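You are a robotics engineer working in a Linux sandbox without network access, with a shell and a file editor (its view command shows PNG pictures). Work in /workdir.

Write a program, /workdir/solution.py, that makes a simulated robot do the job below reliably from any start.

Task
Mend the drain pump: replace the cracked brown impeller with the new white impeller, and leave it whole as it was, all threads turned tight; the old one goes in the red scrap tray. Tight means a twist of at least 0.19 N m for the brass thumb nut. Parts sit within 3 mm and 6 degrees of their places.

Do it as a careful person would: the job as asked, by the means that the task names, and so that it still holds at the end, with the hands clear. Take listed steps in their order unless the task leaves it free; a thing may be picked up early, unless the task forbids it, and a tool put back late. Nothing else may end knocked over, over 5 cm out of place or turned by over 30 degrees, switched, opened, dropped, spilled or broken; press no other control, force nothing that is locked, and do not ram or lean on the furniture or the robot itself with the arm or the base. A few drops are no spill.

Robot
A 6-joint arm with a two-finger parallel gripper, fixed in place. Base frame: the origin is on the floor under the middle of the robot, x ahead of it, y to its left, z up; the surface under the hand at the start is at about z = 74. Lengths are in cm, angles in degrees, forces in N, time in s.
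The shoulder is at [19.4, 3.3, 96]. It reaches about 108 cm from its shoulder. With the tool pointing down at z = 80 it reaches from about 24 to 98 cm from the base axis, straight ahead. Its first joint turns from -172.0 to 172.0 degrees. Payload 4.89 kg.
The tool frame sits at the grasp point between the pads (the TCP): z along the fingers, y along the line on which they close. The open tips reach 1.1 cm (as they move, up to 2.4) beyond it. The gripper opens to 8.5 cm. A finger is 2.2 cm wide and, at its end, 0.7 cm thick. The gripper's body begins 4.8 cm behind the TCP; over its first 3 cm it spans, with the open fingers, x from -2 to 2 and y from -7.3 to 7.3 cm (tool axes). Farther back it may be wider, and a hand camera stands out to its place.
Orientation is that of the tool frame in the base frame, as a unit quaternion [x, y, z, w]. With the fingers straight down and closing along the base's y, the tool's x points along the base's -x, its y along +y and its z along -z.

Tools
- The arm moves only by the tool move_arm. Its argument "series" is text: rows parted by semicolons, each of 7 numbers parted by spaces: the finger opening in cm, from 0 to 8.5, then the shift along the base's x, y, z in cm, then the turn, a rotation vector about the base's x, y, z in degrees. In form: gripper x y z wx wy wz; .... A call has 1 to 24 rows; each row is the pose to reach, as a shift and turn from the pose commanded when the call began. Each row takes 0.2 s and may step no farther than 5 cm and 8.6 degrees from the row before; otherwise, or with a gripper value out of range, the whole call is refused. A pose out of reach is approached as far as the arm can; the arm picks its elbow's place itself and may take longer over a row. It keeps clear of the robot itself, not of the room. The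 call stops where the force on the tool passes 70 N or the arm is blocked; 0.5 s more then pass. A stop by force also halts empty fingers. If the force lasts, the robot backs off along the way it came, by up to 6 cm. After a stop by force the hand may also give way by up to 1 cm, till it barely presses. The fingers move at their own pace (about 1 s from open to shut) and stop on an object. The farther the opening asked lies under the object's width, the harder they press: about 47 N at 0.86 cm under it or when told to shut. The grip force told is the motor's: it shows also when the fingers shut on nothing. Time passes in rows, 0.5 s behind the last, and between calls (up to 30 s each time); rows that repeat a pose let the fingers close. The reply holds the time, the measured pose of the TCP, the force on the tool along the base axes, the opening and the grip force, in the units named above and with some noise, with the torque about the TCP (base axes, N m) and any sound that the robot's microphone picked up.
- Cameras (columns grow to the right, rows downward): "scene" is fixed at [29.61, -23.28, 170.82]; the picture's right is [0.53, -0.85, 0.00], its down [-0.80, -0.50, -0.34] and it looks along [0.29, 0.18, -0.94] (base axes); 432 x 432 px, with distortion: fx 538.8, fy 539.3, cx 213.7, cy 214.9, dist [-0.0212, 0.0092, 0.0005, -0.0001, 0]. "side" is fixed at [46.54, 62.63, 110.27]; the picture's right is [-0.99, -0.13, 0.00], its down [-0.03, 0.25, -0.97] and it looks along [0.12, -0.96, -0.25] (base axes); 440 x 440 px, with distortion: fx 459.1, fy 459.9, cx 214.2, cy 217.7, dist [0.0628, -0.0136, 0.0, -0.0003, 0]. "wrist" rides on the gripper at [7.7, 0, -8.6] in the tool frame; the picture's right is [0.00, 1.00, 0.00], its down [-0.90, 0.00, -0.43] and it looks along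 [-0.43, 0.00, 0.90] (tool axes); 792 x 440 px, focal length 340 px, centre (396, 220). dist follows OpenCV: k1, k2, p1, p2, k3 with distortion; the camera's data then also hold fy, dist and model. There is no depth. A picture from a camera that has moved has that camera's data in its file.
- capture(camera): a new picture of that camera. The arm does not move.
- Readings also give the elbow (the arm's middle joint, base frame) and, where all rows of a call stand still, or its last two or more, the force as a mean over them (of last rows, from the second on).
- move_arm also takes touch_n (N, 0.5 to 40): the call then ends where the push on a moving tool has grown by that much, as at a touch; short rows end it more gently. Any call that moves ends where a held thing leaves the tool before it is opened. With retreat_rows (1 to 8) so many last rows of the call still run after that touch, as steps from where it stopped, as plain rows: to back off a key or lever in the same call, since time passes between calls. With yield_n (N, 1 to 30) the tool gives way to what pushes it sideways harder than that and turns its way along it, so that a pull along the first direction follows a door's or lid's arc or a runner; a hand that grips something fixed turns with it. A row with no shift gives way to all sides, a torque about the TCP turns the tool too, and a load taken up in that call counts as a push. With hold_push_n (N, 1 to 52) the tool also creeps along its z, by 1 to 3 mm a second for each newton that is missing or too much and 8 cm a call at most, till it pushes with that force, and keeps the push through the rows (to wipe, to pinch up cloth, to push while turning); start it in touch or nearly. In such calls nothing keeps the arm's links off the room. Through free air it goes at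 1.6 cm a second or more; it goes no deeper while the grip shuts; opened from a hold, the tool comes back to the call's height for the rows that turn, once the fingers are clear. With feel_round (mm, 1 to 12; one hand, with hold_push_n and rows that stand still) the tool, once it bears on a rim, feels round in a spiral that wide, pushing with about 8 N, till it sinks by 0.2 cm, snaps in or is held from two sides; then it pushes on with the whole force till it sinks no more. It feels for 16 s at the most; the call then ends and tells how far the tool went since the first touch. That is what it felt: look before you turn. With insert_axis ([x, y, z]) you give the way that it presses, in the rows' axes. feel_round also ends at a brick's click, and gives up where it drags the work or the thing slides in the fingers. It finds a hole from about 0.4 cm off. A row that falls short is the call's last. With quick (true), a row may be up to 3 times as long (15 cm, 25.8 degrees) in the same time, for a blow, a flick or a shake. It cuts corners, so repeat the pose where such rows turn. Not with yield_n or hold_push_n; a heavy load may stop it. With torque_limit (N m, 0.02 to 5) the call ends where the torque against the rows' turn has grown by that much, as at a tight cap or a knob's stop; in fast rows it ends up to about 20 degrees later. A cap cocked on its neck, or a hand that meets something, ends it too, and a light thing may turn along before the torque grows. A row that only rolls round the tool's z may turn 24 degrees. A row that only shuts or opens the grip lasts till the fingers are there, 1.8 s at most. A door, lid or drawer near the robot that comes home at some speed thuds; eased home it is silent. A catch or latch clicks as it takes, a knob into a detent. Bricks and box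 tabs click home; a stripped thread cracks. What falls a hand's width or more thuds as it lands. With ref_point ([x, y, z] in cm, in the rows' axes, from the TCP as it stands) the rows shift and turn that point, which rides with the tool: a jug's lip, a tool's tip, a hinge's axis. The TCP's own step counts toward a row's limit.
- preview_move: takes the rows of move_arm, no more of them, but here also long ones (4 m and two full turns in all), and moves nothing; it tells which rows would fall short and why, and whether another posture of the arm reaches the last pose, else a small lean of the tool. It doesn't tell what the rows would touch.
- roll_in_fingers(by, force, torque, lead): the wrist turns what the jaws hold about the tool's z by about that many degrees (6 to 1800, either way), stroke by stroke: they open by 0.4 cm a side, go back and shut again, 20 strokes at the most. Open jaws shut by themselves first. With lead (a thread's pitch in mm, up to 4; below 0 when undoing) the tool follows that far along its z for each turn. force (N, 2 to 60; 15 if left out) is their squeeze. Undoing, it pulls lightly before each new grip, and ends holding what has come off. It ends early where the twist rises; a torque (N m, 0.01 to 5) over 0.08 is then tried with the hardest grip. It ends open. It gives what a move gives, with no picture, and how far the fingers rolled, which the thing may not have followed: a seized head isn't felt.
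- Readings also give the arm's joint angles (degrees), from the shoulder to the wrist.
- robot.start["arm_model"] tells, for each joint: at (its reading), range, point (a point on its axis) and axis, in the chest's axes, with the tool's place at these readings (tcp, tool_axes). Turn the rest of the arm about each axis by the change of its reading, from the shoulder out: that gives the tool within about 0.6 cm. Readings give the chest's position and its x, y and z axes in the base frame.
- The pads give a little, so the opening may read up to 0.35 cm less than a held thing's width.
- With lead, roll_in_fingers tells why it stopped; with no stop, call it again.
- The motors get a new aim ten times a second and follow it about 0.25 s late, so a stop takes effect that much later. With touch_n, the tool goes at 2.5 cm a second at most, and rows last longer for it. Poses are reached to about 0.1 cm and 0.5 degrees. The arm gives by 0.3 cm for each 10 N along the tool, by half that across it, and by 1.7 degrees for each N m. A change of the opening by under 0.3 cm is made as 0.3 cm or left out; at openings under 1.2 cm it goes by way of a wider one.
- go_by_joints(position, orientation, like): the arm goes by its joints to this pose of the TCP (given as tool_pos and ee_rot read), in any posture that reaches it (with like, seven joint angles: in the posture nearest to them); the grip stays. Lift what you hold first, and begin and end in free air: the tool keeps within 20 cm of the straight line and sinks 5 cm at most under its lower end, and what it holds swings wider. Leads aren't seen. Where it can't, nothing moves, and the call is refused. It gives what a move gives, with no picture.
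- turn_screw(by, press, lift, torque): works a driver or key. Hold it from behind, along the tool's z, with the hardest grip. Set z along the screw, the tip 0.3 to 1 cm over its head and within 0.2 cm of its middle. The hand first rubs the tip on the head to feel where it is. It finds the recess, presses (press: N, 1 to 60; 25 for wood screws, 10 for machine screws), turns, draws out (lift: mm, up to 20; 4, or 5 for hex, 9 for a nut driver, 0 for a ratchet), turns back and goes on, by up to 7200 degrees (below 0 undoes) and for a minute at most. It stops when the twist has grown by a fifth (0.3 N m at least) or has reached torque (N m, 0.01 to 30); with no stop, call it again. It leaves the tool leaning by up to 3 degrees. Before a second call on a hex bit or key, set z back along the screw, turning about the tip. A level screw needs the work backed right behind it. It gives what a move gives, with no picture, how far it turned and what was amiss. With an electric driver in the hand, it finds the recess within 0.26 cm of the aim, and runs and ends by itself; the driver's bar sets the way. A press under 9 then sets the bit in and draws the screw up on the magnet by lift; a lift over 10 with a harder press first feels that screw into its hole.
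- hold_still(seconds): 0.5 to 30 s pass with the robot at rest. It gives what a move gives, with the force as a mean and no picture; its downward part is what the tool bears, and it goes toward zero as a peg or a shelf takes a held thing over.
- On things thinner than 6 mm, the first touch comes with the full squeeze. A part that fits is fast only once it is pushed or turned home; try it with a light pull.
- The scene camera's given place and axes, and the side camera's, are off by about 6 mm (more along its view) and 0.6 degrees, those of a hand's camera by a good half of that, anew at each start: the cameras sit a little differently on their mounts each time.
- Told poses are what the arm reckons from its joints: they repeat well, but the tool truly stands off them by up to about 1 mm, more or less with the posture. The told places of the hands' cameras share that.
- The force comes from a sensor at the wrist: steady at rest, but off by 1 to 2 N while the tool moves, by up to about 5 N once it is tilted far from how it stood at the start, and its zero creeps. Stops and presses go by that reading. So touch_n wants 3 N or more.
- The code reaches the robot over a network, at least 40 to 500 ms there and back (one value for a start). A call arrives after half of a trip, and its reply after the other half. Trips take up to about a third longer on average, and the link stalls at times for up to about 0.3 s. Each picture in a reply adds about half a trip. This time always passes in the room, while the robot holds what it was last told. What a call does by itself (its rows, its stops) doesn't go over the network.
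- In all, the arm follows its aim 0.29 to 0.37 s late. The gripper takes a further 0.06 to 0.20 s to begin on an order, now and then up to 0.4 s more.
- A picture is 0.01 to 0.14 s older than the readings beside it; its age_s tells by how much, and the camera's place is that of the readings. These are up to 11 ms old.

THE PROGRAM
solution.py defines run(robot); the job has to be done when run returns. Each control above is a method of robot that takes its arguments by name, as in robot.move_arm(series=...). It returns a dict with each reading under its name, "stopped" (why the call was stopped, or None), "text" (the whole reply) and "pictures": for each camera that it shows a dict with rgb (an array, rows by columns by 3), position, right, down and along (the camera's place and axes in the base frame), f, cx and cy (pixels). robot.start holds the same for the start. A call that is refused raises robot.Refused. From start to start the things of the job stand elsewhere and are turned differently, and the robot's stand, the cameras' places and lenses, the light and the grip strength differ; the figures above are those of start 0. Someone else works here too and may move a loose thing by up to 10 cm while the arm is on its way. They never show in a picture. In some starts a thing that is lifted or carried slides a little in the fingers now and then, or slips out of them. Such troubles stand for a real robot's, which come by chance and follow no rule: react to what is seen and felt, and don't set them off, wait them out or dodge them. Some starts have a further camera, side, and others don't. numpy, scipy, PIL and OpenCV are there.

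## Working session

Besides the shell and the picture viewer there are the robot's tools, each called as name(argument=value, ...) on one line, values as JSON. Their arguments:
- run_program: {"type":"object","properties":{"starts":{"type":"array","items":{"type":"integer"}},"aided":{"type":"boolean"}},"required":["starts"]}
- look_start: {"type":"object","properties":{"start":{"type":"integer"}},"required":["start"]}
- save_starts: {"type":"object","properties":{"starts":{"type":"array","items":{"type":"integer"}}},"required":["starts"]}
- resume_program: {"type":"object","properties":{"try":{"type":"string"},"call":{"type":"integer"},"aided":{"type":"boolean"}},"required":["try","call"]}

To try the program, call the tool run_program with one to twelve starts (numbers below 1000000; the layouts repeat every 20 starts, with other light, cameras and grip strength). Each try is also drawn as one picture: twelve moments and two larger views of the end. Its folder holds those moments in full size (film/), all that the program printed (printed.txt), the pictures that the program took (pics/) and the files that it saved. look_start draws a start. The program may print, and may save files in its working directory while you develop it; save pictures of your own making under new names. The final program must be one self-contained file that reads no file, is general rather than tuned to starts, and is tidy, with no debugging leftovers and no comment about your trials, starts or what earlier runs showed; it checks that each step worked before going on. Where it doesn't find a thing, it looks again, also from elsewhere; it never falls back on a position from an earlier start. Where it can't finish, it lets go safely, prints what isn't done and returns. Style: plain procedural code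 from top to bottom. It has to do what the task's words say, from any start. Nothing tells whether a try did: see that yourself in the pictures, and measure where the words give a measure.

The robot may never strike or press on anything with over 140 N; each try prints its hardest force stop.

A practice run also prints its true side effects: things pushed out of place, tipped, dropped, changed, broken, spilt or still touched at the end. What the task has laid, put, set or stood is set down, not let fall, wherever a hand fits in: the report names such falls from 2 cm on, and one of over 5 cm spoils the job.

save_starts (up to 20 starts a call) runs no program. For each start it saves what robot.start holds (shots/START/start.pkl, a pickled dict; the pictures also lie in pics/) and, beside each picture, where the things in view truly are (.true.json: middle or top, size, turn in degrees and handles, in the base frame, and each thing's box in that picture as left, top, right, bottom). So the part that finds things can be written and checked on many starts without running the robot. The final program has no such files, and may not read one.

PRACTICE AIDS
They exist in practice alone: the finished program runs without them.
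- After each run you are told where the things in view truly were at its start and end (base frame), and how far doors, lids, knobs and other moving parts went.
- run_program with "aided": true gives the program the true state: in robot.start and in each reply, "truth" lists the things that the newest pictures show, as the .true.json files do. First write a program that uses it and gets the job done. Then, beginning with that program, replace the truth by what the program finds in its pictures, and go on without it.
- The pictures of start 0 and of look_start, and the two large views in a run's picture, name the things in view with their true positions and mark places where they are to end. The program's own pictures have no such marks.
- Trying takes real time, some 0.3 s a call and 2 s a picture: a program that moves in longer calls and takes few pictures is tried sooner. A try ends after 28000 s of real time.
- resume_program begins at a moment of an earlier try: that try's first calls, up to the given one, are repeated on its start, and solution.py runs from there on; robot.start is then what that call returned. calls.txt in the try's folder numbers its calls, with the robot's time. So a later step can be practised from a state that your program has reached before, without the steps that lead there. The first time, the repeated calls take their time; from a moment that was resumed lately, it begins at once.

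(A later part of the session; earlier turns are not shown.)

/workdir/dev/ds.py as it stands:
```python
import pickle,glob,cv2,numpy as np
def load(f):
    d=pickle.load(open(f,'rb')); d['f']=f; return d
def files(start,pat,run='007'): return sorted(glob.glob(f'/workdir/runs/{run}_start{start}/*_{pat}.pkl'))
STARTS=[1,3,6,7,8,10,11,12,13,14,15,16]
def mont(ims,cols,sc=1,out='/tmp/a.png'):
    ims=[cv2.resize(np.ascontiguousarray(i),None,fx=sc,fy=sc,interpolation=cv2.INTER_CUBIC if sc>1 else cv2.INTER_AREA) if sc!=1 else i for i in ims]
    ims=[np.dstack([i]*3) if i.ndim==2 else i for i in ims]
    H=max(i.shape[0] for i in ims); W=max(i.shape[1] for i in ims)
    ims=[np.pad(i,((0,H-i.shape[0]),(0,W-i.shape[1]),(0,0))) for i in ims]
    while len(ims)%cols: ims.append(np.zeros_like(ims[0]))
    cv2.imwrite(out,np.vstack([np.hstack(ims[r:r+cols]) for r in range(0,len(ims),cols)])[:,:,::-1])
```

```bash
cd /workdir/dev; cat p3_move.py
```

```text
# ---------------------------------------------------------------- moving

def here():
    return np.array(S['now']['tool_pos'], float)


def wrist_angle():
    return S['now']['joint angles'][-1]


def aim(heading, lean=0):
    """The tool's orientation; with a lean its fingers point along the heading."""
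    return Rot.from_euler('ZY', [heading, 180 - lean], degrees=True)


def bearing(place):
    """The heading at a place for which the last joint is in the middle of its range."""
    return direction(place[:2] - BASE) - np.degrees(np.arcsin(13.3 / max(apart(place, BASE), 15)))


def heading_now():
    about = S['now']['joint angles'][0] - wrist_angle()
    closing = Rot.from_quat(S['now']['ee_rot']).apply([0, 1, 0])
    return about + wrap(direction(closing) - 90 - about)


def lean_now():
    fingers = Rot.from_quat(S['now']['ee_rot']).apply(UP) @ turned(heading_now())
    return np.degrees(np.arctan2(fingers[0], -fingers[2]))


def send(rows, **options):
    """Run rows of move_arm. True if the call was stopped."""
    series = '; '.join(' '.join(f'{value:.3f}' for value in row) for row in rows)
    S['now'] = S['robot'].move_arm(series=series, **options)
    S['opening'] = rows[-1][0]
    return bool(S['now']['stopped'])


def grip(opening):
    send([[opening, 0, 0, 0, 0, 0, 0]])


def wait(seconds):
    send([[S['opening'], 0, 0, 0, 0, 0, 0]] * round(seconds / 0.2))


def spin(angle, rise=0.0, opening=None, pace=23.5, **options):
    """Turn the upright tool about its axis, anticlockwise, after setting the fingers."""
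    rows = [] if opening in (None, S['opening']) else [[opening, 0, 0, 0, 0, 0, 0]]
    count = int(np.clip(np.ceil(abs(angle) / pace), 1, 23))
    rows += [[S['opening'] if opening is None else opening, 0, 0, rise * share, 0, 0, angle * share]
             for share in np.arange(1, count + 1) / count]
    return send(rows, **options)


def go(target, heading=None, lean=None, opening=None, step=4.0, **options):
    """Move the TCP to a target, curving round the robot. True if the move was stopped."""
    target = np.array(target, float)
    opening = S['opening'] if opening is None else opening
    lean = lean_now() if lean is None else lean
    lean = 0 if abs(lean) < 3 else lean
    heading = heading_now() if heading is None else heading
    heading = bearing(target) + np.clip(wrap(heading - bearing(target)), -172, 172)
    turn = heading - heading_now()
    if abs(turn) > 56 + 2 * np.linalg.norm(target - here()) and abs(lean) + abs(lean_now()) < 1:
        if spin(np.clip(turn, wrist_angle() - 170, wrist_angle() + 170)):
            return True
    first, last = (np.array([apart(place, BASE), direction(place[:2] - BASE), place[2], angle])
                   for place, angle in ((here(), heading_now()), (target, heading)))
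    stance = Rot.from_euler('z', -first[3], degrees=True) * Rot.from_quat(S['now']['ee_rot'])
    tipping = (aim(0, lean) * stance.inv()).as_rotvec(degrees=True)
    change = last - first
    length = np.linalg.norm([change[0], np.radians(change[1]) * max(first[0], last[0]), change[2]])
    count = int(np.ceil(max(length / step, np.hypot(np.linalg.norm(tipping), change[3]) / 8, 1)))

    def waypoint(k):
        radius, around, z, angle = first + change * k / count
        return (np.r_[BASE, z] + radius * turned(around)[:, 0], Rot.from_euler('z', angle, degrees=True)
                * Rot.from_rotvec(tipping * k / count, degrees=True) * stance)

    for begin in range(0, count, 24):
        origin, attitude = waypoint(begin)
        poses = [waypoint(k + 1) for k in range(begin, min(count, begin + 24))]
        if send([[opening, *(place - origin), *(axes * attitude.inv()).as_rotvec(degrees=True)]
                 for place, axes in poses], **options):
            return True
    return False


def settle(target, heading):
    """Bring the upright tool exactly to a pose close by."""
    for _ in range(6):
        miss = target - here()
        askew = (aim(heading) * Rot.from_quat(S['now']['ee_rot']).inv()).magnitude()
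        if np.linalg.norm(miss * [1, 1, 0.4]) < 0.045 and np.degrees(askew) < 0.3:
            return
        go(here() + miss * np.where(abs(miss) > 0.12, 1, 0.5), heading, 0)


def rise_to(z, step=4.0):
    return here()[2] < z - 0.3 and go([*here()[:2], z], step=step)


def travel(target, heading, lean=0, opening=None, over=15.0):
    """Go up, across at a height over the table that clears the pump, and down to a target."""
    z = max(S['table'] + over + finger_reach(S['opening']), target[2])
    if apart(here(), target) < 1 and abs(wrap(heading - heading_now())) + abs(lean - lean_now()) < 5:
        z = max(here()[2], target[2])
    return (rise_to(z, 2.5) or go([*target[:2], z], heading, lean, opening)
            or z > target[2] + 0.1 and go(target, heading, lean, step=0.5, touch_n=20))


def feel_down(depth, force=4):
    """Lower the tool slowly until it touches. True if it was stopped within the depth."""
    return go(here() - depth * UP, step=0.2, touch_n=force)


def look():
    return make_view(S['robot'].capture(camera='wrist')['pictures']['wrist'], S['now'])


def within(place, radius):
    """The place, or the nearest one that the arm reaches with ease up to that radius."""
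    out = np.array(place[:2]) - BASE
    return BASE + out * np.clip(np.linalg.norm(out), 32, radius) / np.linalg.norm(out)


def look_over(place, swing=0):
    """A view from high above a place."""
    target = np.r_[within(place, 77), S['table'] + HIGH]
    if travel(target, direction(place[:2] - BASE) + swing, opening=None if S['held'] else 8.5):
        wait(1)
    return look()


# ---------------------------------------------------------------- room to work

def beside_pump(x, y, z=0.0):
    return placed([x, y, z], S['pump'])


def usual_heading():
    """The heading that keeps the camera on the pump's outlet side."""
    return direction(S['pump'][1][:, 1])


def map_table(views):
    """Points on top of all that isn't seen to be bare table."""
    x, y = np.meshgrid(np.arange(-50, 51), np.arange(-40, 36))
    cells = placed(np.dstack([x, y, np.full(x.shape, -DECK)]), S['pump'])
    heights = np.where(np.hypot(x, y) < 12, DECK - 0.6, HIGH - 4)
    for view in views:
        pixels = project(view, cells)
        heights[(sample(view['red'] + view['brown'], pixels) > 0.99) & (heights > 0)] = TRAY_RIM
        heights[sample(view['table'], pixels) > 0.99] = 0
    heights[np.hypot(x, y) < 7] = DECK - 0.6
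    studs = placed(STUDS + STUD_TOP * UP, S['pump'])
    S['fixed'] = np.vstack([studs, (cells + heights[..., None] * UP)[heights > 0]])


def obstacles(thing):
    """Points on top of everything but this thing."""
    return np.vstack([S['fixed']] + [placed(solid['rims'][::2], other['pose'])
                                     for other in S['things'] if other is not thing and other['pose']
                                     for solid in other['part']['solids']])


def awkwardness(tcp, heading, lean, opening, around):
    """A cost for a pose of the hand that is close to the points around, or hard to reach."""
    half, tip = opening / 2, finger_reach(opening)
    hand = [[x, side * y, z] for side in (-1, 1) for x in (-1.2, 1.2)
            for y, z in ((half + 0.8, tip), (half + 2, -1.5), (half + 3.2, -4.5))]
    hand += [[x, y, -7] for x in (6, 10) for y in (-2.5, 2.5)]
    hand = np.vstack([hand] + [ring(4 - z / 20, z, 6)[:, :3] for z in (-8, -14, -20, -26)])
    hand = placed(hand, (tcp, aim(heading, lean).as_matrix()))
    gaps = np.hypot(hand[:, None, 0] - around[:, 0], hand[:, None, 1] - around[:, 1])
    gaps[around[:, 2] < hand[:, 2:] - 0.7] = np.inf
    wrist = tcp - 25 * aim(heading, lean).apply(UP)
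    hard = not 28 < apart(wrist, BASE) < REACH or abs(wrap(heading - bearing(tcp))) > 160
    return float((np.maximum(3 - gaps.min(axis=1), 0) ** 2).sum() + 1000 * hard)


def free_spot(thing, wish):
    """The place for a thing on the bare table that is nearest to a wish beside the pump."""
    x, y = np.meshgrid(np.arange(-34, 35), np.arange(-24, 9))
    spots = placed(np.dstack([x, y, np.full(x.shape, -DECK)]), S['pump']).reshape(-1, 3)
    room = KDTree(obstacles(thing)[:, :2]).query(spots[:, :2])[0]
    radii = np.linalg.norm(spots[:, :2] - BASE, axis=1)
    cost = (np.linalg.norm(spots - beside_pump(*wish, -DECK), axis=1)
            + 20 * np.maximum(thing['part']['radius'] + 4.5 - room, 0) + 1000 * (abs(radii - 58) > 22))
    return np.r_[spots[cost.argmin(), :2], S['table']]
```

```bash
cd /workdir/dev; sed -n 1,340p p4_job.py
```

```text
# ---------------------------------------------------------------- finding

def find_pump():
    """Find the pump, learn how the wrist camera sits and how high the table is, and map the table."""
    scene = S['robot'].start['pictures'].get('scene')
    lookouts = [guess[:2] for guess in pump_guesses(make_view(scene))[:1]] if scene else []
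    lookouts += [BASE + 58 * turned(angle)[:2, 0] for angle in (15, 55, -25, 90, -65, 35, -5)]
    for lookout in lookouts:
        S['mount'] = np.zeros(6)
        for guess in pump_guesses(look_over(lookout))[:1]:
            views = [look_over(guess, swing) for swing in (60, 0)]
            if any(calibrate(views, closer) > 0.6 for closer in pump_guesses(views[1])[:1]):
                return measure_pump(views)
    raise RuntimeError('the pump is nowhere to be seen')


def measure_pump(views):
    heading = usual_heading()
    for swing, ahead, z in ((110, 3, 13), (60, 7, 20), (-60, -3, 20), (-110, 3, 13), (0, 3, 13)):
        go(S['pump'][0] + ahead * turned(heading + swing)[:, 0] + z * UP, heading + swing)
        wait(0.2)
        views.append(look())
    calibrate(views, [*S['pump'][0][:2], heading - 90])
    go(beside_pump(0, 0, SPOUT_TOP + 5), heading, opening=1.5)
    wait(0.6)
    if not feel_down(6):
        raise RuntimeError('the top of the pump is not where it is seen')
    S['table'] = here()[2] - finger_reach(1.5) - SPOUT_TOP - DECK
    if calibrate(views, [*S['pump'][0][:2], heading - 90]) < 0.7:
        raise RuntimeError('the pump cannot be measured')
    map_table(views + [look_over(beside_pump(x, -17)) for x in (16, -16)])


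def without_twins(view, thing):
    """The view with the other things of this kind masked out."""
    part = thing['part']
    for other in S['things']:
        if other is not thing and other['part'] is part:
            hull = np.vstack([ring(part['radius'] + 0.15, z, 16)[:, :3] for z in (0, part['height'])])
            for name in ('clear', part['colour']):
                fill_hull(view[name], project(view, placed(hull, other['pose'])), 0)
    return view


def seen_on_table(thing, lookout, swing, least):
    """True if the thing shows on the table from a lookout, and from another side with at least that overlap."""
    part, view = thing['part'], without_twins(look_over(lookout, swing), thing)
    fits = [match(view, part, spot) for spot in spots_of(view, part, here())]
    middles = [middle_of(part, pose) for score, pose in fits if score > 0.6]
    note('seen', fits=[(score, middle_of(part, pose)) for score, pose in fits if score > 0.45])
    for middle in sorted(middles, key=lambda middle: apart(middle, lookout))[:3]:
        for side in (40, -40):
            score, pose = match(without_twins(look_over(middle, swing + side), thing), part, middle)
            note('confirm', score=score, off=apart(middle_of(part, pose), middle))
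            if score > least and apart(middle_of(part, pose), middle) < 1.5:
                if not thing['pose']:
                    S['fixed'] = S['fixed'][np.hypot(*(S['fixed'] - middle).T[:2]) > part['radius'] + 1.5]
                thing.update(pose=pose, level=S['table'])
                return True
    return False


def seen_on_pump(thing):
    """True if the thing has come to rest on top of the pump."""
    views = [without_twins(look_over(S['pump'][0], swing), thing) for swing in (75, -75, 0)]
    score, pose = match_on_pump(views, thing['part'])
    note('on_pump', score=score, pose=pose, mid=middle_of(thing['part'], pose) - S['pump'][0])
    deck = S['pump'][0][2]
    if score < 0.6 or middle_of(thing['part'], pose)[2] < deck - 1:
        return False
    lowest = min(placed(solid['rims'], pose)[:, 2].min() for solid in thing['part']['solids'])
    thing.update(pose=pose, level=max(lowest, deck))
    return True


def search(thing):
    """Look for a thing around its last place, on the pump, and from place after place over the table."""
    lookouts = [beside_pump(x, y) for x, y in ((8, -12), (8, 4), (20, 14), (-4, 14), (-22, 4),
                                               (-18, -16), (24, -16), (0, -26))]
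    for swing, least in ((0, 0.77), (100, 0.7), (-100, 0.65)):
        if thing['pose'] and (seen_on_table(thing, thing['pose'][0], swing, least) or seen_on_pump(thing)):
            return
        if any(seen_on_table(thing, lookout, swing, least) for lookout in lookouts):
            return
    raise RuntimeError(f"the {thing['name']} is nowhere to be seen")


def best_heading(thing, place, headings):
    """Of these headings, the one that leaves the hand most room around a part standing at a place."""
    part, around = thing['part'], obstacles(thing)
    if apart(place, S['pump'][0]) < 1:
        return usual_heading()
    return min(headings, key=lambda heading: abs(wrap(heading - headings[0])) / 100
               + awkwardness(place + part['grip'] * UP, heading, 0, part['open'], around))


def grip_heading(thing):
    place, axes = thing['pose']
    if thing['part']['round']:
        return best_heading(thing, place, usual_heading() + np.arange(0, 360, 15))
    return best_heading(thing, place, direction(axes[:, 1]) + np.array([0, 30, -30, 60, -60, 90, -90]))


def ready_to_take(thing):
    return tilt_of(thing['pose']) < 10 and apart(thing['pose'][0], BASE) < REACH


def study(thing):
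    """Look at a thing from close above its last place. True if it is there."""
    part, pose = thing['part'], thing['pose']
    middle = middle_of(part, pose)
    heading = grip_heading(thing) if ready_to_take(thing) else direction(middle[:2] - BASE)
    z = max(thing['level'] + part['grip'] + 7, S['table'] + 17.5)
    travel(np.r_[within(middle, REACH - 1), z], heading, opening=part['open'] if ready_to_take(thing) else 8.5)
    view = without_twins(look(), thing)
    fitted, share = fit_edges(view, part, pose)
    note('look', share=share, overlap=overlap(view, part, fitted))
    if (tilt_of(pose) > 3 or share < part['fit'] or apart(fitted[0], pose[0]) > 0.3
            or overlap(view, part, fitted) < (0.45 if part['round'] else 0.78)):
        score, fitted = match(view, part, middle)
        if score < 0.65 or thing['level'] > S['table']:
            return False
    if part is STRAINER and tilt_of(fitted) < 10:
        reverse = not spokes_on_top(view, fitted)
    else:
        reverse = (part is NUT or part is STRAINER) and fitted[1][:, 2] @ pose[1][:, 2] < -0.5
    thing['pose'] = end_for_end(part, fitted) if reverse else fitted
    return True


# ---------------------------------------------------------------- taking and putting

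def holding():
    """True if the fingers press on something."""
    return S['now']['gripper_force'] > 3 and S['now']['finger_gap'] > 0.5


def squeeze(thing, width, slack=0.35):
    """Shut the fingers on a thing, no harder than it needs. True if they hold it at about that width."""
    grip(max(width - thing['part']['bite'], 0))
    while S['now']['gripper_force'] < 12 and S['opening'] > max(width - slack - 0.3, 0):
        grip(max(S['opening'] - 0.3, 0))
    S['held'] = thing if holding() and abs(S['now']['finger_gap'] - width) < slack else None
    return bool(S['held'])


def let_go(opening, back=3.0):
    """Open the fingers and draw them back along their length."""
    grip(opening)
    S['held'] = None
    go(here() - back * aim(heading_now(), lean_now()).apply(UP), step=2)


def still_held(stopped):
    """After a move: True if it ran its course with the thing in the fingers."""
    if stopped or not holding():
        wait(1.4)
    if not holding():
        print(f"The {S['held']['name']} has slipped out of the fingers.")
        S['held'] = None
    return bool(S['held']) and not stopped


def take(thing):
    """Grip an upright thing from above, making sure on the way down that it stays put."""
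    part, heading = thing['part'], grip_heading(thing)
    for over in (4.5, 4.5, 0):
        target = thing['pose'][0] + (part['grip'] + over) * UP
        stopped = over and here()[2] > target[2] + 0.5 and go([*target[:2], here()[2]], heading, 0, part['open'])
        stopped = stopped or go(target, heading, 0, step=2 if over else 0.5, **({} if over else {'touch_n': 8}))
        fitted, share = fit_edges(look(), part, thing['pose'])
        if stopped or share < 0.7 * part['fit'] or apart(fitted[0], thing['pose'][0]) > 0.25:
            let_go(part['open'], 4.5 - over + 1)
            return False
        thing['pose'] = fitted
    if part is NUT and share < 0.88:  # the hole in its underside is countersunk
        note('FLIPPED', share=share)
        thing['pose'] = end_for_end(part, fitted)
        let_go(part['open'])
        return False
    settle(thing['pose'][0] + part['grip'] * UP, heading)
    if not squeeze(thing, part['width']):
        let_go(part['open'])
        return False
    thing['turn'] = direction(thing['pose'][1][:, 0]) - heading
    return True


def fingers_on(point, width, heading, lean, depth):
    """The TCP for which the finger tips, shut to a width, reach by a depth beyond a point."""
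    return point - (finger_reach(width) - depth) * aim(heading, lean).apply(UP)


def plan_turn(thing):
    """How to take a thing that lies: the hold (height, width, heading, lean, depth), and the lean in
    which to put it down. That turns it upright, or on its side if it is upside down, if there is room."""
    part, pose, around = thing['part'], thing['pose'], obstacles(thing)
    tilt, foot = tilt_of(pose), direction(-pose[1][:, 2])
    wanted = 0 if tilt < part['sway'] else tilt if tilt < 110 else tilt - 90
    lying = 25 < tilt < 155
    ways = [(*part['waist'], heading, 1) for heading in range(0, 360, 15)]
    if lying:
        ways = [(*part['waist'], foot, 1), (*part['waist'], foot + 180, -1)]
        ways += [(height, width, foot + swing + side, 0) for height, width, swing in part['spare'] for side in (0, 180)]
    plans = []
    for height, width, heading, way in ways:
        point = placed(height * UP, pose)
        for lean in range(-42, 29, 7) if way else (-7, 0, 7):
            floor = thing['level'] + 0.25 + 1.1 * abs(np.sin(np.radians(lean)))
            depth = min(1.1, (point[2] - floor) / np.cos(np.radians(lean)))
            final = np.clip(lean - way * wanted, -58, 30)
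            short = wanted - abs(final - lean)
            turns = short < part['sway'] and tilt > 25
            cost = (awkwardness(fingers_on(point, width, heading, lean, depth), heading, lean, width + 2.2, around)
                    + 0.04 * abs(lean) + 20 * max((0.8 if lying else 0.1) - depth, 0) + (0.1 * short if turns else 6))
            for hold in thing['failed']:
                cost += 6 * (width == hold[1]) * (1 + (abs(wrap(heading - hold[2])) + abs(lean - hold[3]) < 25))
            plans.append((cost, (height, width, heading, lean, depth), final if turns else lean))
    note('plan', plan=min(plans))
    return min(plans)[1:]


def take_lying(thing, height, width, heading, lean, depth):
    """Grip a thing however it lies, and lift it a little. True if it is held."""
    part, pose = thing['part'], thing['pose']
    tcp = fingers_on(placed(height * UP, pose), width, heading, lean, depth)
    back = -5 * aim(heading, lean).apply(UP)
    if travel(tcp + back, heading, lean, width + 2.2, over=20):
        return False
    view = without_twins(look(), thing)
    score, shift = climb(lambda x: overlap(view, part, (pose[0] + x, pose[1])), np.zeros(3), [0.3, 0.3, 0], 3)
    note('again', score=score, shift=shift)
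    if score < 0.45 or np.linalg.norm(shift) > 1.5:
        return False
    go(tcp + shift + back, heading, lean)
    go(tcp + shift, heading, lean, step=0.5, touch_n=6)
    note('reached', short=here() - tcp - shift)
    if np.linalg.norm(here() - tcp - shift) < depth + 0.5 and squeeze(thing, width, 1.5):
        if not go(here() + 1.5 * UP, step=0.5, touch_n=15) and holding():
            return True
    let_go(width + 2.2, 5)
    return False


def make_room(thing):
    """Move away what stands on the table right next to a thing."""
    for other in S['things']:
        if other is not thing and other['level'] == S['table'] and ready_to_take(other):
            gap = apart(other['pose'][0], middle_of(thing['part'], thing['pose']))
            if gap < other['part']['radius'] + thing['part']['radius'] + 3:
                note('MAKE ROOM', other=other)
                fetch(other)
                park(other)


def stand_up(thing):
    """Take a thing that lies, or is out of place or reach, and put it down turned where there is room."""
    part, pose, around = thing['part'], thing['pose'], obstacles(thing)
    hold, final = plan_turn(thing)
    if not take_lying(thing, *hold):
        thing['failed'].append(hold)
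        return make_room(thing)
    thing['failed'].clear()
    height, width, heading, lean, depth = hold
    axis = (aim(heading, lean).inv()).apply(pose[1][:, 2])
    sites = [(spot, bearing(spot) + swing, DECK + SPOUT_TOP + 1)
             for spot in [free_spot(thing, wish) for wish in BENCHES] for swing in (90, -90, 70, -70, 110, -110)]
    if final != lean and thing['level'] == S['table']:
        sites.insert(0, (np.r_[placed(height * UP, pose)[:2], S['table']], heading, 2))
    options = []
    for spot, heading, over in sites:
        up = aim(heading, final).apply(axis)
        left = resting(part, S['table'], *spot[:2], direction(up), np.degrees(np.arccos(np.clip(up[2], -1, 1))))
        tcp = fingers_on(np.r_[spot[:2], placed(height * UP, left)[2]], width, heading, final, depth)
        cost = awkwardness(tcp, heading, final, width + 2.2, around) + 0.02 * len(options)
        cost += awkwardness(tcp, direction(-up), 21, width + 2.2, around) if tilt_of(left) > 30 else 0
        options.append((cost, spot, heading, over, tcp, left))
    cost, spot, heading, over, tcp, left = min(options, key=lambda option: option[0])
    note('site', cost=cost, spot=spot, over=over)
    stopped = travel(tcp + 3 * UP, heading, final, over=over + part['height'])
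    if not still_held(False):
        return
    if stopped and apart(here(), tcp) > 1:
        raise RuntimeError(f"the way with the {thing['name']} is blocked")
    feel_down(6, 5)
    note('release', off=here() - tcp)
    let_go(width + 2.2, 5)
    thing.update(pose=left if tilt_of(left) > 30 else (spot, np.eye(3)), level=S['table'])


def make_ready(thing):
    """See to it that a thing stands upright and in reach, wherever it is and however it lies."""
    for _ in range(12):
        if not study(thing):
            search(thing)
            if thing['level'] > S['table']:
                stand_up(thing)
        elif ready_to_take(thing):
            return
        else:
            stand_up(thing)
    raise RuntimeError(f"the {thing['name']} cannot be stood up")


def fetch(thing):
    for _ in range(8):
        make_ready(thing)
        if take(thing):
            return
    raise RuntimeError(f"the {thing['name']} cannot be picked up")


def carry(place, heading):
    """Carry what is held over the pump's top, to have its underside at a place. True if it got there."""
    part = S['held']['part']
    top = DECK + (SPOUT_TOP if part is NUT else STUD_TOP) + 1
    return still_held(travel(place + part['grip'] * UP, heading,
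                             over=top + part['grip'] - finger_reach(S['opening'])))


def set_down(thing, place):
    """Lower the thing from just above a place until it stands, and let go. True if it did."""
    part = thing['part']
    for force in (4, 8, 14):
        touched = feel_down(here()[2] - part['grip'] - place[2] + 2, force)
        if not still_held(False):
            return False
        if here()[2] - part['grip'] - place[2] < 0.3:
            break
    if not touched or here()[2] - part['grip'] - place[2] > 0.8:
        return False
    let_go(part['open'])
    thing.update(pose=(place, turned(heading_now() + thing['turn'])), level=place[2])
    return True


def park(thing):
    """Put the held thing down on a free spot of the table."""
    for attempt in range(6):
        if not S['held']:
```

```bash
cd /workdir/dev; sed -n 341,700p p4_job.py; cat p5_debug.py p6_mischief.py t25.py mk.sh mkm.sh; sh mk.sh
```

```text
            fetch(thing)
        spot = free_spot(thing, thing['wish'])
        if carry(spot + 1.2 * UP, usual_heading()) and set_down(thing, spot):
            return
        if S['held']:
            S['fixed'] = np.vstack([S['fixed'], spot + TRAY_RIM * UP])
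    raise RuntimeError(f"the {thing['name']} cannot be put down")


def find_tray():
    lookouts = [S['tray']] * 2 if 'tray' in S else []
    for lookout in lookouts + [beside_pump(x, y) for x in (-24, 0, 24) for y in (8, -12, 18)]:
        ahead = 5 * turned(direction(lookout[:2] - BASE))[:, 0]
        if (middle := tray_middle(look_over(lookout + ahead))) is not None:
            S['tray'] = middle
            return
    raise RuntimeError('the scrap tray is nowhere to be seen')


def over_tray():
    """True if the tray's floor shows all round the place where the held thing is to stand."""
    view = look()
    pixels = project(view, S['tray'] + ring(3.3, 0, 36)[:, :3])[None]
    red, bare = (sample(view[name], pixels).sum() for name in ('red', 'table'))
    return red > 8 and bare < 1


def scrap(thing):
    """Take the old impeller out and stand it in the tray."""
    find_tray()
    for _ in range(6):
        if not S['held']:
            fetch(thing)
        if not carry(S['tray'] + (TRAY_RIM + 1) * UP, usual_heading()):
            continue
        if over_tray() and carry(S['tray'] + 1.2 * UP, usual_heading()) and over_tray():
            if set_down(thing, S['tray']):
                return
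        elif S['held']:
            find_tray()
    raise RuntimeError('the old impeller cannot be put in the tray')


# ---------------------------------------------------------------- fitting

def offer(thing, seat, mouth, heading):
    """Bring the thing just gripped exactly over its seat, its underside at the height of the mouth.
    False if it has moved in the fingers, or left them, on the way."""
    part = thing['part']
    give = 0 if part is NUT else 1.5
    gripped = here()
    if not still_held(go(gripped + 0.5 * UP, step=1)):
        return False
    view = look()
    pose, share = fit_edges(view, part, (thing['pose'][0] + here() - gripped, thing['pose'][1]), give)
    if share < 0.6 * part['fit'] or tilt_of(pose) > 4:
        return False
    axes, place = eye(view)
    hold = axes @ (pose[0] - place), axes @ pose[1]
    upper = dict(part, edges=part['edges'][part['edges'][:, 2] > 1])
    seen = project(view, placed(upper['edges'][:, :3], fit_edges(view, upper, pose, give, 0.3)[0]))
    if not part['round']:
        heading = heading_now() + wrap(direction(seat[1][:, 0]) - direction(pose[1][:, 0]))
    target = np.r_[seat[0][:2], mouth + part['grip']]
    if not carry(target + (2.5 - part['grip']) * UP, heading):
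        return False
    for over in (2.5, 0, 0):
        if over == 0 and here()[2] > target[2] + 1:
            if not still_held(go(target, heading, step=0.5, touch_n=5)):
                return False
        settle(target + over * UP, heading)
        view = look()
        axes, place = eye(view)
        pose = place + hold[0] @ axes, axes.T @ hold[1]
        fitted, share = fit_edges(view, upper, pose, give, 0.3)
        slide = np.linalg.norm(project(view, placed(upper['edges'][:, :3], fitted)) - seen, axis=1).mean()
        note('offer', share=share, slide=slide, tilt=tilt_of(pose), off=pose[0] - here())
        if share < 0.5 * part['fit'] or slide > 1.5:
            if still_held(False):
                print(f"The {thing['name']} has moved in the fingers.")
            return False
        target = np.r_[seat[0][:2], mouth] + here() - pose[0]
        if not part['round']:
            heading = heading_now() + wrap(direction(seat[1][:, 0]) - direction(pose[1][:, 0]))
    settle(target, heading)
    return True


def sink(depth, slack):
    """Lower what is offered until it stops within the slack of the depth, feeling round for
    the way in if it stops short. True if it went in."""
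    start, heading = here(), heading_now()
    for shift in np.vstack([np.zeros(3), ring(0.07, 0, 6)[:, :3], ring(0.14, 0, 8)[:, :3]]):
        if shift.any():
            go([*here()[:2], min(here()[2] + 0.4, start[2])], step=1)
            settle(np.r_[(start + shift)[:2], here()[2]], heading)
        for force in (4, 8):
            touched = feel_down(here()[2] - start[2] + depth + 0.5, force)
            note('sink', short=here()[2] - start[2] + depth, shift=shift)
            if not still_held(False):
                return False
            if here()[2] - start[2] + depth < slack:
                return touched
    go(start, step=1)
    return False


def install(thing, seat, mouth):
    """Put a loose part into its seat in the pump and see that it sits there."""
    part = thing['part']
    for _ in range(6):
        fetch(thing)
        if offer(thing, seat, mouth, usual_heading()) and sink(mouth - seat[0][2], 0.15):
            let_go(part['open'], 5)
            thing.update(pose=seat, level=seat[0][2])
            view = look()
            fitted, share = fit_edges(view, part, seat)
            note('seated', share=share, off=fitted[0] - seat[0], overlap=overlap(view, part, fitted))
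            if not part['round'] and overlap(view, part, fitted) < 0.75:
                raise RuntimeError(f"the {thing['name']} does not face the right way")
            if share > 0.7 * part['fit'] and apart(fitted[0], seat[0]) < 0.2:
                return
        elif S['held']:
            park(thing)
    raise RuntimeError(f"the {thing['name']} does not go into its seat")


# ---------------------------------------------------------------- nuts

def caught():
    """Draw the gripped nut up gently. True if its thread holds it back."""
    return go(here() + 0.9 * UP, step=0.15, touch_n=4)


def unscrew(nut):
    """Undo a nut stroke by stroke, pulling lightly, until it comes off in the fingers."""
    above = nut['pose'][0] + (NUT['grip'] + 4.5) * UP
    heading = bearing(above) - 165
    travel(above, heading, opening=LOOSE)
    for over in (4.5, 0):
        go(nut['pose'][0] + (NUT['grip'] + over) * UP, heading, step=0.5, touch_n=8)
        settle(np.r_[nut['pose'][0][:2], here()[2]], heading)
        fitted, share = fit_edges(look(), NUT, nut['pose'])
        note('stud', share=share, off=fitted[0] - nut['pose'][0])
        if share > NUT['fit'] and apart(fitted[0], nut['pose'][0]) < 0.15:
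            nut['pose'] = nut['seat'] = fitted
    for stroke in range(14):
        lift = PITCH * 330 / 360
        height = nut['seat'][0][2] + min(stroke * lift, 0.6)
        go(np.r_[nut['seat'][0][:2], height + NUT['grip']], heading)
        free = S['now']['force'][2]
        first = 24 if stroke == 0 else 0
        if first:
            spin(first, opening=SHUT, pace=8)
        spin(330 - first, lift + 0.3, SHUT)
        note('undo', free=free)
        if not holding():
            raise RuntimeError('a nut cannot be gripped')
        if stroke > 3 and S['now']['force'][2] > free - 3 and not caught():
            S['held'] = nut
            return
        spin(wrist_angle() - 165, -0.3, LOOSE)
    raise RuntimeError('a nut does not come off')


def regrip(nut, turned_by):
    """Open, turn back for a whole stroke and centre the fingers on a nut that is on its stud."""
    spin(wrist_angle() + 165, opening=LOOSE)
    up = max(0.55 - turned_by * PITCH / 360, 0)
    go(nut['seat'][0] + (NUT['grip'] + up) * UP, bearing(nut['seat'][0]) + 165)


def start_thread(nut):
    """Turn the nut that sits on the stud's tip until a light pull shows that the thread has caught."""
    for _ in range(3):
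        spin(wrist_angle() - 165, -PITCH, SHUT, hold_push_n=5, torque_limit=0.2)
        note('started')
        if caught():
            return True
        if not feel_down(1.5) or here()[2] > nut['seat'][0][2] + NUT['grip'] + 0.7:
            return False
        regrip(nut, 0)
    grip(SHUT)
    return False


def nudge_tight(proofs):
    """Turn on in small steps, feeling the twist. True once the nut has borne a tight twist
    so many times; False if it is still slack."""
    twists = []
    while wrist_angle() < 166:
        spin(-4, opening=SHUT)
        twists.append(S['now']['moment'][2])
        if sum(twist >= TIGHT for twist in twists[-3:]) >= proofs:
            note('tight', twists=twists)
            return True
        if len(twists) > 4 and max(twists[-5:]) < 0.1:
            break
    note('slack', twists=twists)
    return False


def run_down(nut):
    """Screw a started nut down until it is tight."""
    turned_by = 330
    for _ in range(24):
        if wrist_angle() > 120:
            regrip(nut, turned_by)
        before = wrist_angle()
        stopped = spin(before - 160, (before - 160) * PITCH / 360, SHUT,
                       23.5 if turned_by < 1750 else 14.5, torque_limit=0.2)
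        note('do', turned=turned_by)
        if not holding():
            break
        if (stopped or turned_by > 2300) and nudge_tight(2):
            return let_go(LOOSE, 4.5)
        turned_by += wrist_angle() - before
    raise RuntimeError('a nut does not get tight')


def screw_on(nut):
    """Put a loose nut back on its stud and tighten it."""
    seat = nut['seat']
    mouth = S['pump'][0][2] + STUD_TOP + 0.5
    for _ in range(6):
        fetch(nut)
        if (offer(nut, seat, mouth, bearing(seat[0]) + 165)
                and sink(mouth - seat[0][2] - 0.6, 0.14) and start_thread(nut)):
            S['held'] = None
            nut.update(pose=seat, level=seat[0][2])
            return run_down(nut)
        if S['held']:
            park(nut)
    raise RuntimeError('a nut does not go on its stud')


def check_nut(nut):
    """See that a nut is down on the housing, and feel that it is still tight."""
    tcp = nut['seat'][0] + NUT['grip'] * UP
    heading = bearing(tcp) + 60
    travel(tcp + 4.5 * UP, heading, opening=LOOSE)
    go(tcp, heading, step=0.5, touch_n=8)
    settle(tcp, heading)
    fitted, share = fit_edges(look(), NUT, nut['seat'])
    note('check', share=share, off=fitted[0] - nut['seat'][0])
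    if nudge_tight(1):
        let_go(LOOSE, 4.5)
    else:
        run_down(nut)
    if share < NUT['fit'] or apart(fitted[0], nut['seat'][0]) > 0.2:
        raise RuntimeError('a nut is tight, but is not seen to be down on the housing')


# ---------------------------------------------------------------- the job

def add_thing(name, part, wish, seat=None):
    """Note a loose thing: the spot beside the pump where it is best put down, and its seat in the pump."""
    pose = seat and (beside_pump(*seat), S['pump'][1])
    S['things'].append(dict(name=name, part=part, wish=wish, pose=pose, seat=pose,
                            level=pose and pose[0][2], turn=-90, failed=[]))
    return S['things'][-1]


def mend(todo):
    find_pump()
    nuts = [add_thing('nut', NUT, (28 - 7 * k, -11), [*stud[:2], EAR_TOP]) for k, stud in enumerate(STUDS)]
    housing = add_thing('housing', HOUSING, (-25, -13), [0, 0, 0])
    strainer = add_thing('strainer', STRAINER, (-14, -5), [0, 0, 0])
    old = add_thing('old impeller', impeller('brown'), BENCHES[0], [0, 0, BORE_FLOOR])
    new = add_thing('new impeller', impeller('white'), BENCHES[0])
    search(new)
    if not ready_to_take(new):
        make_ready(new)
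    todo.pop(0)

    for nut in nuts:
        unscrew(nut)
        park(nut)
    todo.pop(0)
    for thing in (housing, strainer):
        fetch(thing)
        park(thing)
    todo.pop(0)
    scrap(old)
    todo.pop(0)

    deck = S['pump'][0][2]
    install(new, old['seat'], deck + 0.9)
    todo.pop(0)
    install(strainer, strainer['seat'], deck + 1.0)
    install(housing, housing['seat'], deck + 2.2)
    todo.pop(0)
    for nut in reversed(nuts):
        screw_on(nut)
    for nut in nuts:
        check_nut(nut)
    todo.pop(0)


def clear_hands():
    """Put down what is still held, open the fingers and lift the hand out of the way."""
    if S['held'] and abs(lean_now()) < 3:
        with suppress(RuntimeError):
            park(S['held'])
    if S['held']:
        feel_down(here()[2] - S['table'])
    let_go(min(S['now']['finger_gap'] + 1.5, 8.5))
    rise_to(S['table'] + HIGH)


def run(robot):
    S.update(robot=robot, now=robot.start, opening=8.5, held=None, things=[], mount=np.zeros(6), table=74.0)
    todo = ['find the pump and the new impeller', 'take the nuts off', 'take the housing and the strainer off',
            'put the old impeller in the scrap tray', 'put the new impeller in',
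            'put the strainer and the housing back', 'screw the nuts on tight']
    try:
        mend(todo)
        print('The pump is mended.')
    except (RuntimeError, robot.Refused) as trouble:
        print(f"Stopped, as {trouble}. Not done: {'; '.join(todo)}.")
    clear_hands()


# ================= development only
import pickle, traceback, functools, time as _time
np.set_printoptions(precision=2, suppress=True, linewidth=200)
_log = open('log.txt', 'w'); _depth = [0]; _n = [0]
def _fmt(v):
    if isinstance(v, dict): return v.get('name', 'd')
    if isinstance(v, (float, np.floating)): return '%.2f' % v
    if isinstance(v, np.ndarray): return str(v) if v.size < 7 else 'A'
    if isinstance(v, tuple) and len(v) == 2 and getattr(v[1], 'shape', 0) == (3, 3): return 'P(%s t%.0f y%.1f)' % (v[0], tilt_of(v), direction(v[1][:, 0]))
    if isinstance(v, (tuple, list)): return '(' + ','.join(_fmt(x) for x in v[:45]) + ')'
    return str(v)
def note(tag, **kw):
    r = S['now']
    _log.write('%6.1f %s%s %s | %s F%s g%s/%s j%s%s\n' % (r.get('time', 0), ' ' * _depth[0], tag, ' '.join(k + '=' + _fmt(v) for k, v in kw.items()), r.get('tool_pos'), r.get('force'), r.get('finger_gap'), r.get('gripper_force'), round(r['joint angles'][-1]), ' STOP' if r.get('stopped') else '')); _log.flush()
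def _wrap(name, enter=True):
    f = globals()[name]
    def g(*a, **k):
        if enter: note('>' + name, a=a)
        _depth[0] += 1
        try: r = f(*a, **k)
        finally: _depth[0] -= 1
        note('<' + name, r=r, **({'pose': a[0]['pose']} if a and isinstance(a[0], dict) and 'pose' in a[0] else {}))
        return r
    globals()[name] = g
for _f in 'find_pump search stand_up park scrap install unscrew screw_on check_nut'.split(): _wrap(_f)
for _f in 'calibrate study take carry set_down offer start_thread over_tray tray_middle'.split(): _wrap(_f, False)
def look():
    pic = S['robot'].capture(camera='wrist')['pictures']['wrist']; v = make_view(pic, S['now']); _n[0] += 1
    pickle.dump(dict(pic=pic, r={k: x for k, x in S['now'].items() if k not in ('pictures', 'truth')}, mount=S['mount'], table=S['table'], pump=S.get('pump')), open('%03d_%d.pkl' % (_n[0], S['now'].get('time', 0)), 'wb'))
    return v
_send = send
def send(rows, **o):
    z0 = here(); st = _send(rows, **o)
    if st and 'touch_n' in o and np.linalg.norm(here() - z0) < .15: note('EARLY ' + S['now']['stopped'][:150], f=o['touch_n'])
    if st and 'touch_n' not in o and 'torque_limit' not in o: note('STOPPED ' + S['now']['stopped'][:110])
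    if S['now'].get('heard'): note('HEARD ' + str(S['now']['heard']))
    return st
_fit = fit_edges
def fit_edges(view, part, pose, *a):
    r = _fit(view, part, pose, *a)
    if r[1] < part['fit']: note('lowfit', share=r[1], d=r[0][0] - pose[0], n=_n[0])
    return r
_map = map_table
def map_table(views):
    _map(views); note('map', table=S['table'], mount=S['mount'], pump=S['pump']); np.save('fixed.npy', (S['fixed'] - S['pump'][0]) @ S['pump'][1])
_run = run
def run(robot):
    try: _run(robot)
    except Exception: print(traceback.format_exc()[-400:]); _log.write(traceback.format_exc()); _log.flush()
    print('t', S['now'].get('time'))


# ================= practice: drop things on purpose, to test the recovery
_travel = travel; _M = {}
def travel(target, heading, lean=0, opening=None, over=15.0):
    th = S.get('held')
    if 'rng' not in _M: _M['rng'] = np.random.default_rng(int(S['robot'].start['pictures']['wrist']['rgb'].sum()))
    rng = _M['rng']
    caller = [f.name for f in traceback.extract_stack()]
    if th and 'carry' in caller and 'clear_hands' not in caller and apart(here(), target) > 3 and _M.get(id(th), 0) < 2 and rng.random() < (.15 if th['part'] is NUT else .55):
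        _M[id(th)] = _M.get(id(th), 0) + 1; op = S['opening']; part = th['part']
        z = max(S['table'] + over + finger_reach(op), target[2]); up = max(z - here()[2], 0); far = apart(here(), target)
        wide = min(part['width'] + 1.5, 8.4)
        if MODE == 'topple':
            rise_to(z, 2.5); ln = -rng.uniform(50, 58); p = free_spot(th, BENCHES[0]) + np.r_[rng.uniform(-2, 2, 2), 0]
            around = obstacles(th); zz = S['table'] + rng.uniform(6, 8) + (2 if part is HOUSING else 0)
            hs = sorted(bearing(p) + rng.uniform(-150, 150, 12), key=lambda h: awkwardness(np.r_[p[:2], zz], h, ln, 6, around) > 0)
            d = -(part['grip'] - part['height'] / 2) * aim(hs[0], ln).apply(UP) * [1, 1, 0]
            go(np.r_[p[:2], S['table'] + 24] + d, hs[0], ln); go(np.r_[p[:2], zz] + d, hs[0], ln, step=.5, touch_n=15)
            note('MISCHIEF ' + th['name']); grip(wide); wait(.4); rise_to(S['table'] + 24); go(here(), None, 0)
        else:
            d = rng.uniform(2, 16) if rng.random() < .6 else up + far - rng.uniform(0, 9)
            if d < up:
                go(here() + d * UP, step=2.5); note('MISCHIEF ' + th['name']); grip(wide); wait(.4); rise_to(z)
            else:
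                rise_to(z, 2.5); f = min((d - up) / far, 1); p = here() * (1 - f) + f * np.array(target)
                go(np.r_[p[:2], z], heading_now() + f * wrap(heading - heading_now()))
                note('MISCHIEF ' + th['name']); go(np.r_[target[:2], z], heading, opening=wide); wait(.4)
        rise_to(S['table'] + 24); grip(op)
        return True
    return _travel(target, heading, lean, opening, over)
_fetch = fetch
def fetch(thing):
    if MODE == 'flip' and thing['part'] is NUT and thing['level'] == S['table'] and 'flip' not in _M:
        _M['flip'] = 1; note('MISCHIEF pretend flipped'); thing['pose'] = end_for_end(NUT, thing['pose'])
    return _fetch(thing)
def screw_on(nut):
    raise RuntimeError('PRACTICE ends before the nuts')
from show import *
import os
cases=[('017_start20',[64.2,-2.5,76.2],'brown'),('017_start21',[53.8,45.5,76.2],'brown'),('017_start29',[57.3,38.7,77.4],'brown'),('017_start30',[46.7,53.7,76.2],'brown'),('017_start34',[58.6,48,75.8],'brown'),('017_start31',[85.6,36.3,75.8],'white')]
def views_of(run,p,k=2,last=22):
    fs=sorted(glob.glob(f'/workdir/runs/{run}/*.pkl'))[-last:]
    ds=[(apart(pickle.load(open(f,'rb'))['r']['tool_pos'],p),int(os.path.basename(f)[:3])) for f in fs]
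    return [n for _,n in sorted(ds)[:k]]
def paint(v):
    im=np.zeros(v['clear'].shape+(3,),np.uint8)
    for name,c in (('table',(120,120,60)),('red',(255,0,0)),('white',(255,255,255)),('dark',(0,0,160)),('brown',(0,220,0)),('brass',(255,255,0))): im[v[name]>0]=c
    return im
if __name__=='__main__':
    ims=[]
    for run,p,col in cases:
        for n in views_of(run,p):
            v=get(run,n); part=impeller(col); s,pose=match(v,part,p); sp=spots_of(v,part,v['r']['tool_pos'])
            print(run,n,'%.2f'%s,tilt_of(pose),middle_of(part,pose),[round(apart(q,p),1) for q in sp])
            ims.append(crop(v,p,45,3)); v['rgb']=paint(v); ims.append(crop(v,p,45,3))
    mont(ims,8)
cd /workdir/dev; cat p1_model.py p2_vision.py > vis.py
cat p1_model.py p2_vision.py p3_move.py p4_job.py > full.py
cat full.py p5_debug.py > ../solution.py
cd /workdir/dev; sh mk.sh; (cat p6_mischief.py; echo "MODE = '$1'") >> ../solution.py
```

```bash
cd /workdir/dev; cat show.py; python t25.py; ls /workdir/runs | tail -40
```

```text
import sys,glob,pickle,cv2,numpy as np
from ds import mont
import vis
from vis import *
np.set_printoptions(precision=2,suppress=True,linewidth=200)
def get(run,n):
    f=glob.glob(f'/workdir/runs/{run}/{n:03d}_*.pkl')[0]; d=pickle.load(open(f,'rb'))
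    S.update(mount=d['mount'],table=d['table'],pump=d['pump'],now=d['r'])
    v=make_view(d['pic'],d['r']); v['rgb']=d['pic']['rgb']; v['r']=d['r']; return v
def crop(v,pt,half=60,sc=4,draw=()):
    c=project(v,pt).astype(int); im=np.pad(v['rgb'],((300,300),(300,300),(0,0)))
    x0,y0=c[0]-half,c[1]-half
    im=cv2.resize(im[y0+300:y0+300+2*half,x0+300:x0+300+2*half],None,fx=sc,fy=sc,interpolation=cv2.INTER_CUBIC)
    for px,col in draw:
        for p in np.reshape(px,(-1,2)):
            q=((p-[x0,y0]+.5)*sc-.5).round().astype(int); cv2.circle(im,tuple(int(a) for a in q),1,col,-1)
    return im
if __name__=='__main__':
    run=sys.argv[1]; cols=int(sys.argv[2]); sc=float(sys.argv[3])
    mont([get(run,int(n))['rgb'] for n in sys.argv[4:]],cols,sc)
017_start20 111 0.47 72.0 [65.77 -2.95 75.9 ] [1.0, 36.8]
017_start20 99 0.45 72.00000000000001 [66.07 -2.5  75.9 ] [1.0, 26.4]
017_start21 57 0.46 72.0 [55.08 46.85 75.82] [1.0]
017_start21 69 0.49 72.0 [54.55 45.8  75.82] [1.0, 39.7, 47.1, 52.7, 26.6, 48.0]
017_start29 71 0.66 0.0 [57.23 38.55 77.03] [0.4, 44.1]
017_start29 72 0.68 0.0 [57.3  38.7  77.03] [0.1, 29.0]
017_start30 103 0.52 72.0 [45.05 54.9  75.85] [0.8, 40.4, 43.8]
017_start30 89 0.50 72.0 [46.55 53.7  75.85] [0.9, 43.0, 42.4]
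017_start34 87 0.60 72.0 [58.98 48.15 75.93] [1.0, 39.7, 37.4]
017_start34 88 0.62 72.0 [58.75 48.08 75.93] [0.8]
017_start31 95 0.62 72.0 [85.75 36.37 75.88] [3.2, 43.0, 44.8, 18.4, 24.5, 22.8, 15.3, 14.1]
017_start31 105 0.60 72.0 [85.75 36.45 75.88] [23.8, 20.1, 1.3, 16.8, 11.8, 20.2, 9.2, 11.8]
013_start30
013_start31
014_start21
014_start32
014_start33
014_start34
014_start35
014_start36
014_start37
014_start38
014_start39
014_start42
015_start20
015_start21
015_start22
015_start23
015_start24
015_start25
015_start26
015_start27
016_start20
016_start22
016_start25
016_start26
016_start27
016_start28
016_start29
016_start30
017_start20
017_start21
017_start23
017_start24
017_start25
017_start27
017_start29
017_start30
017_start31
017_start33
017_start34
017_start35
```

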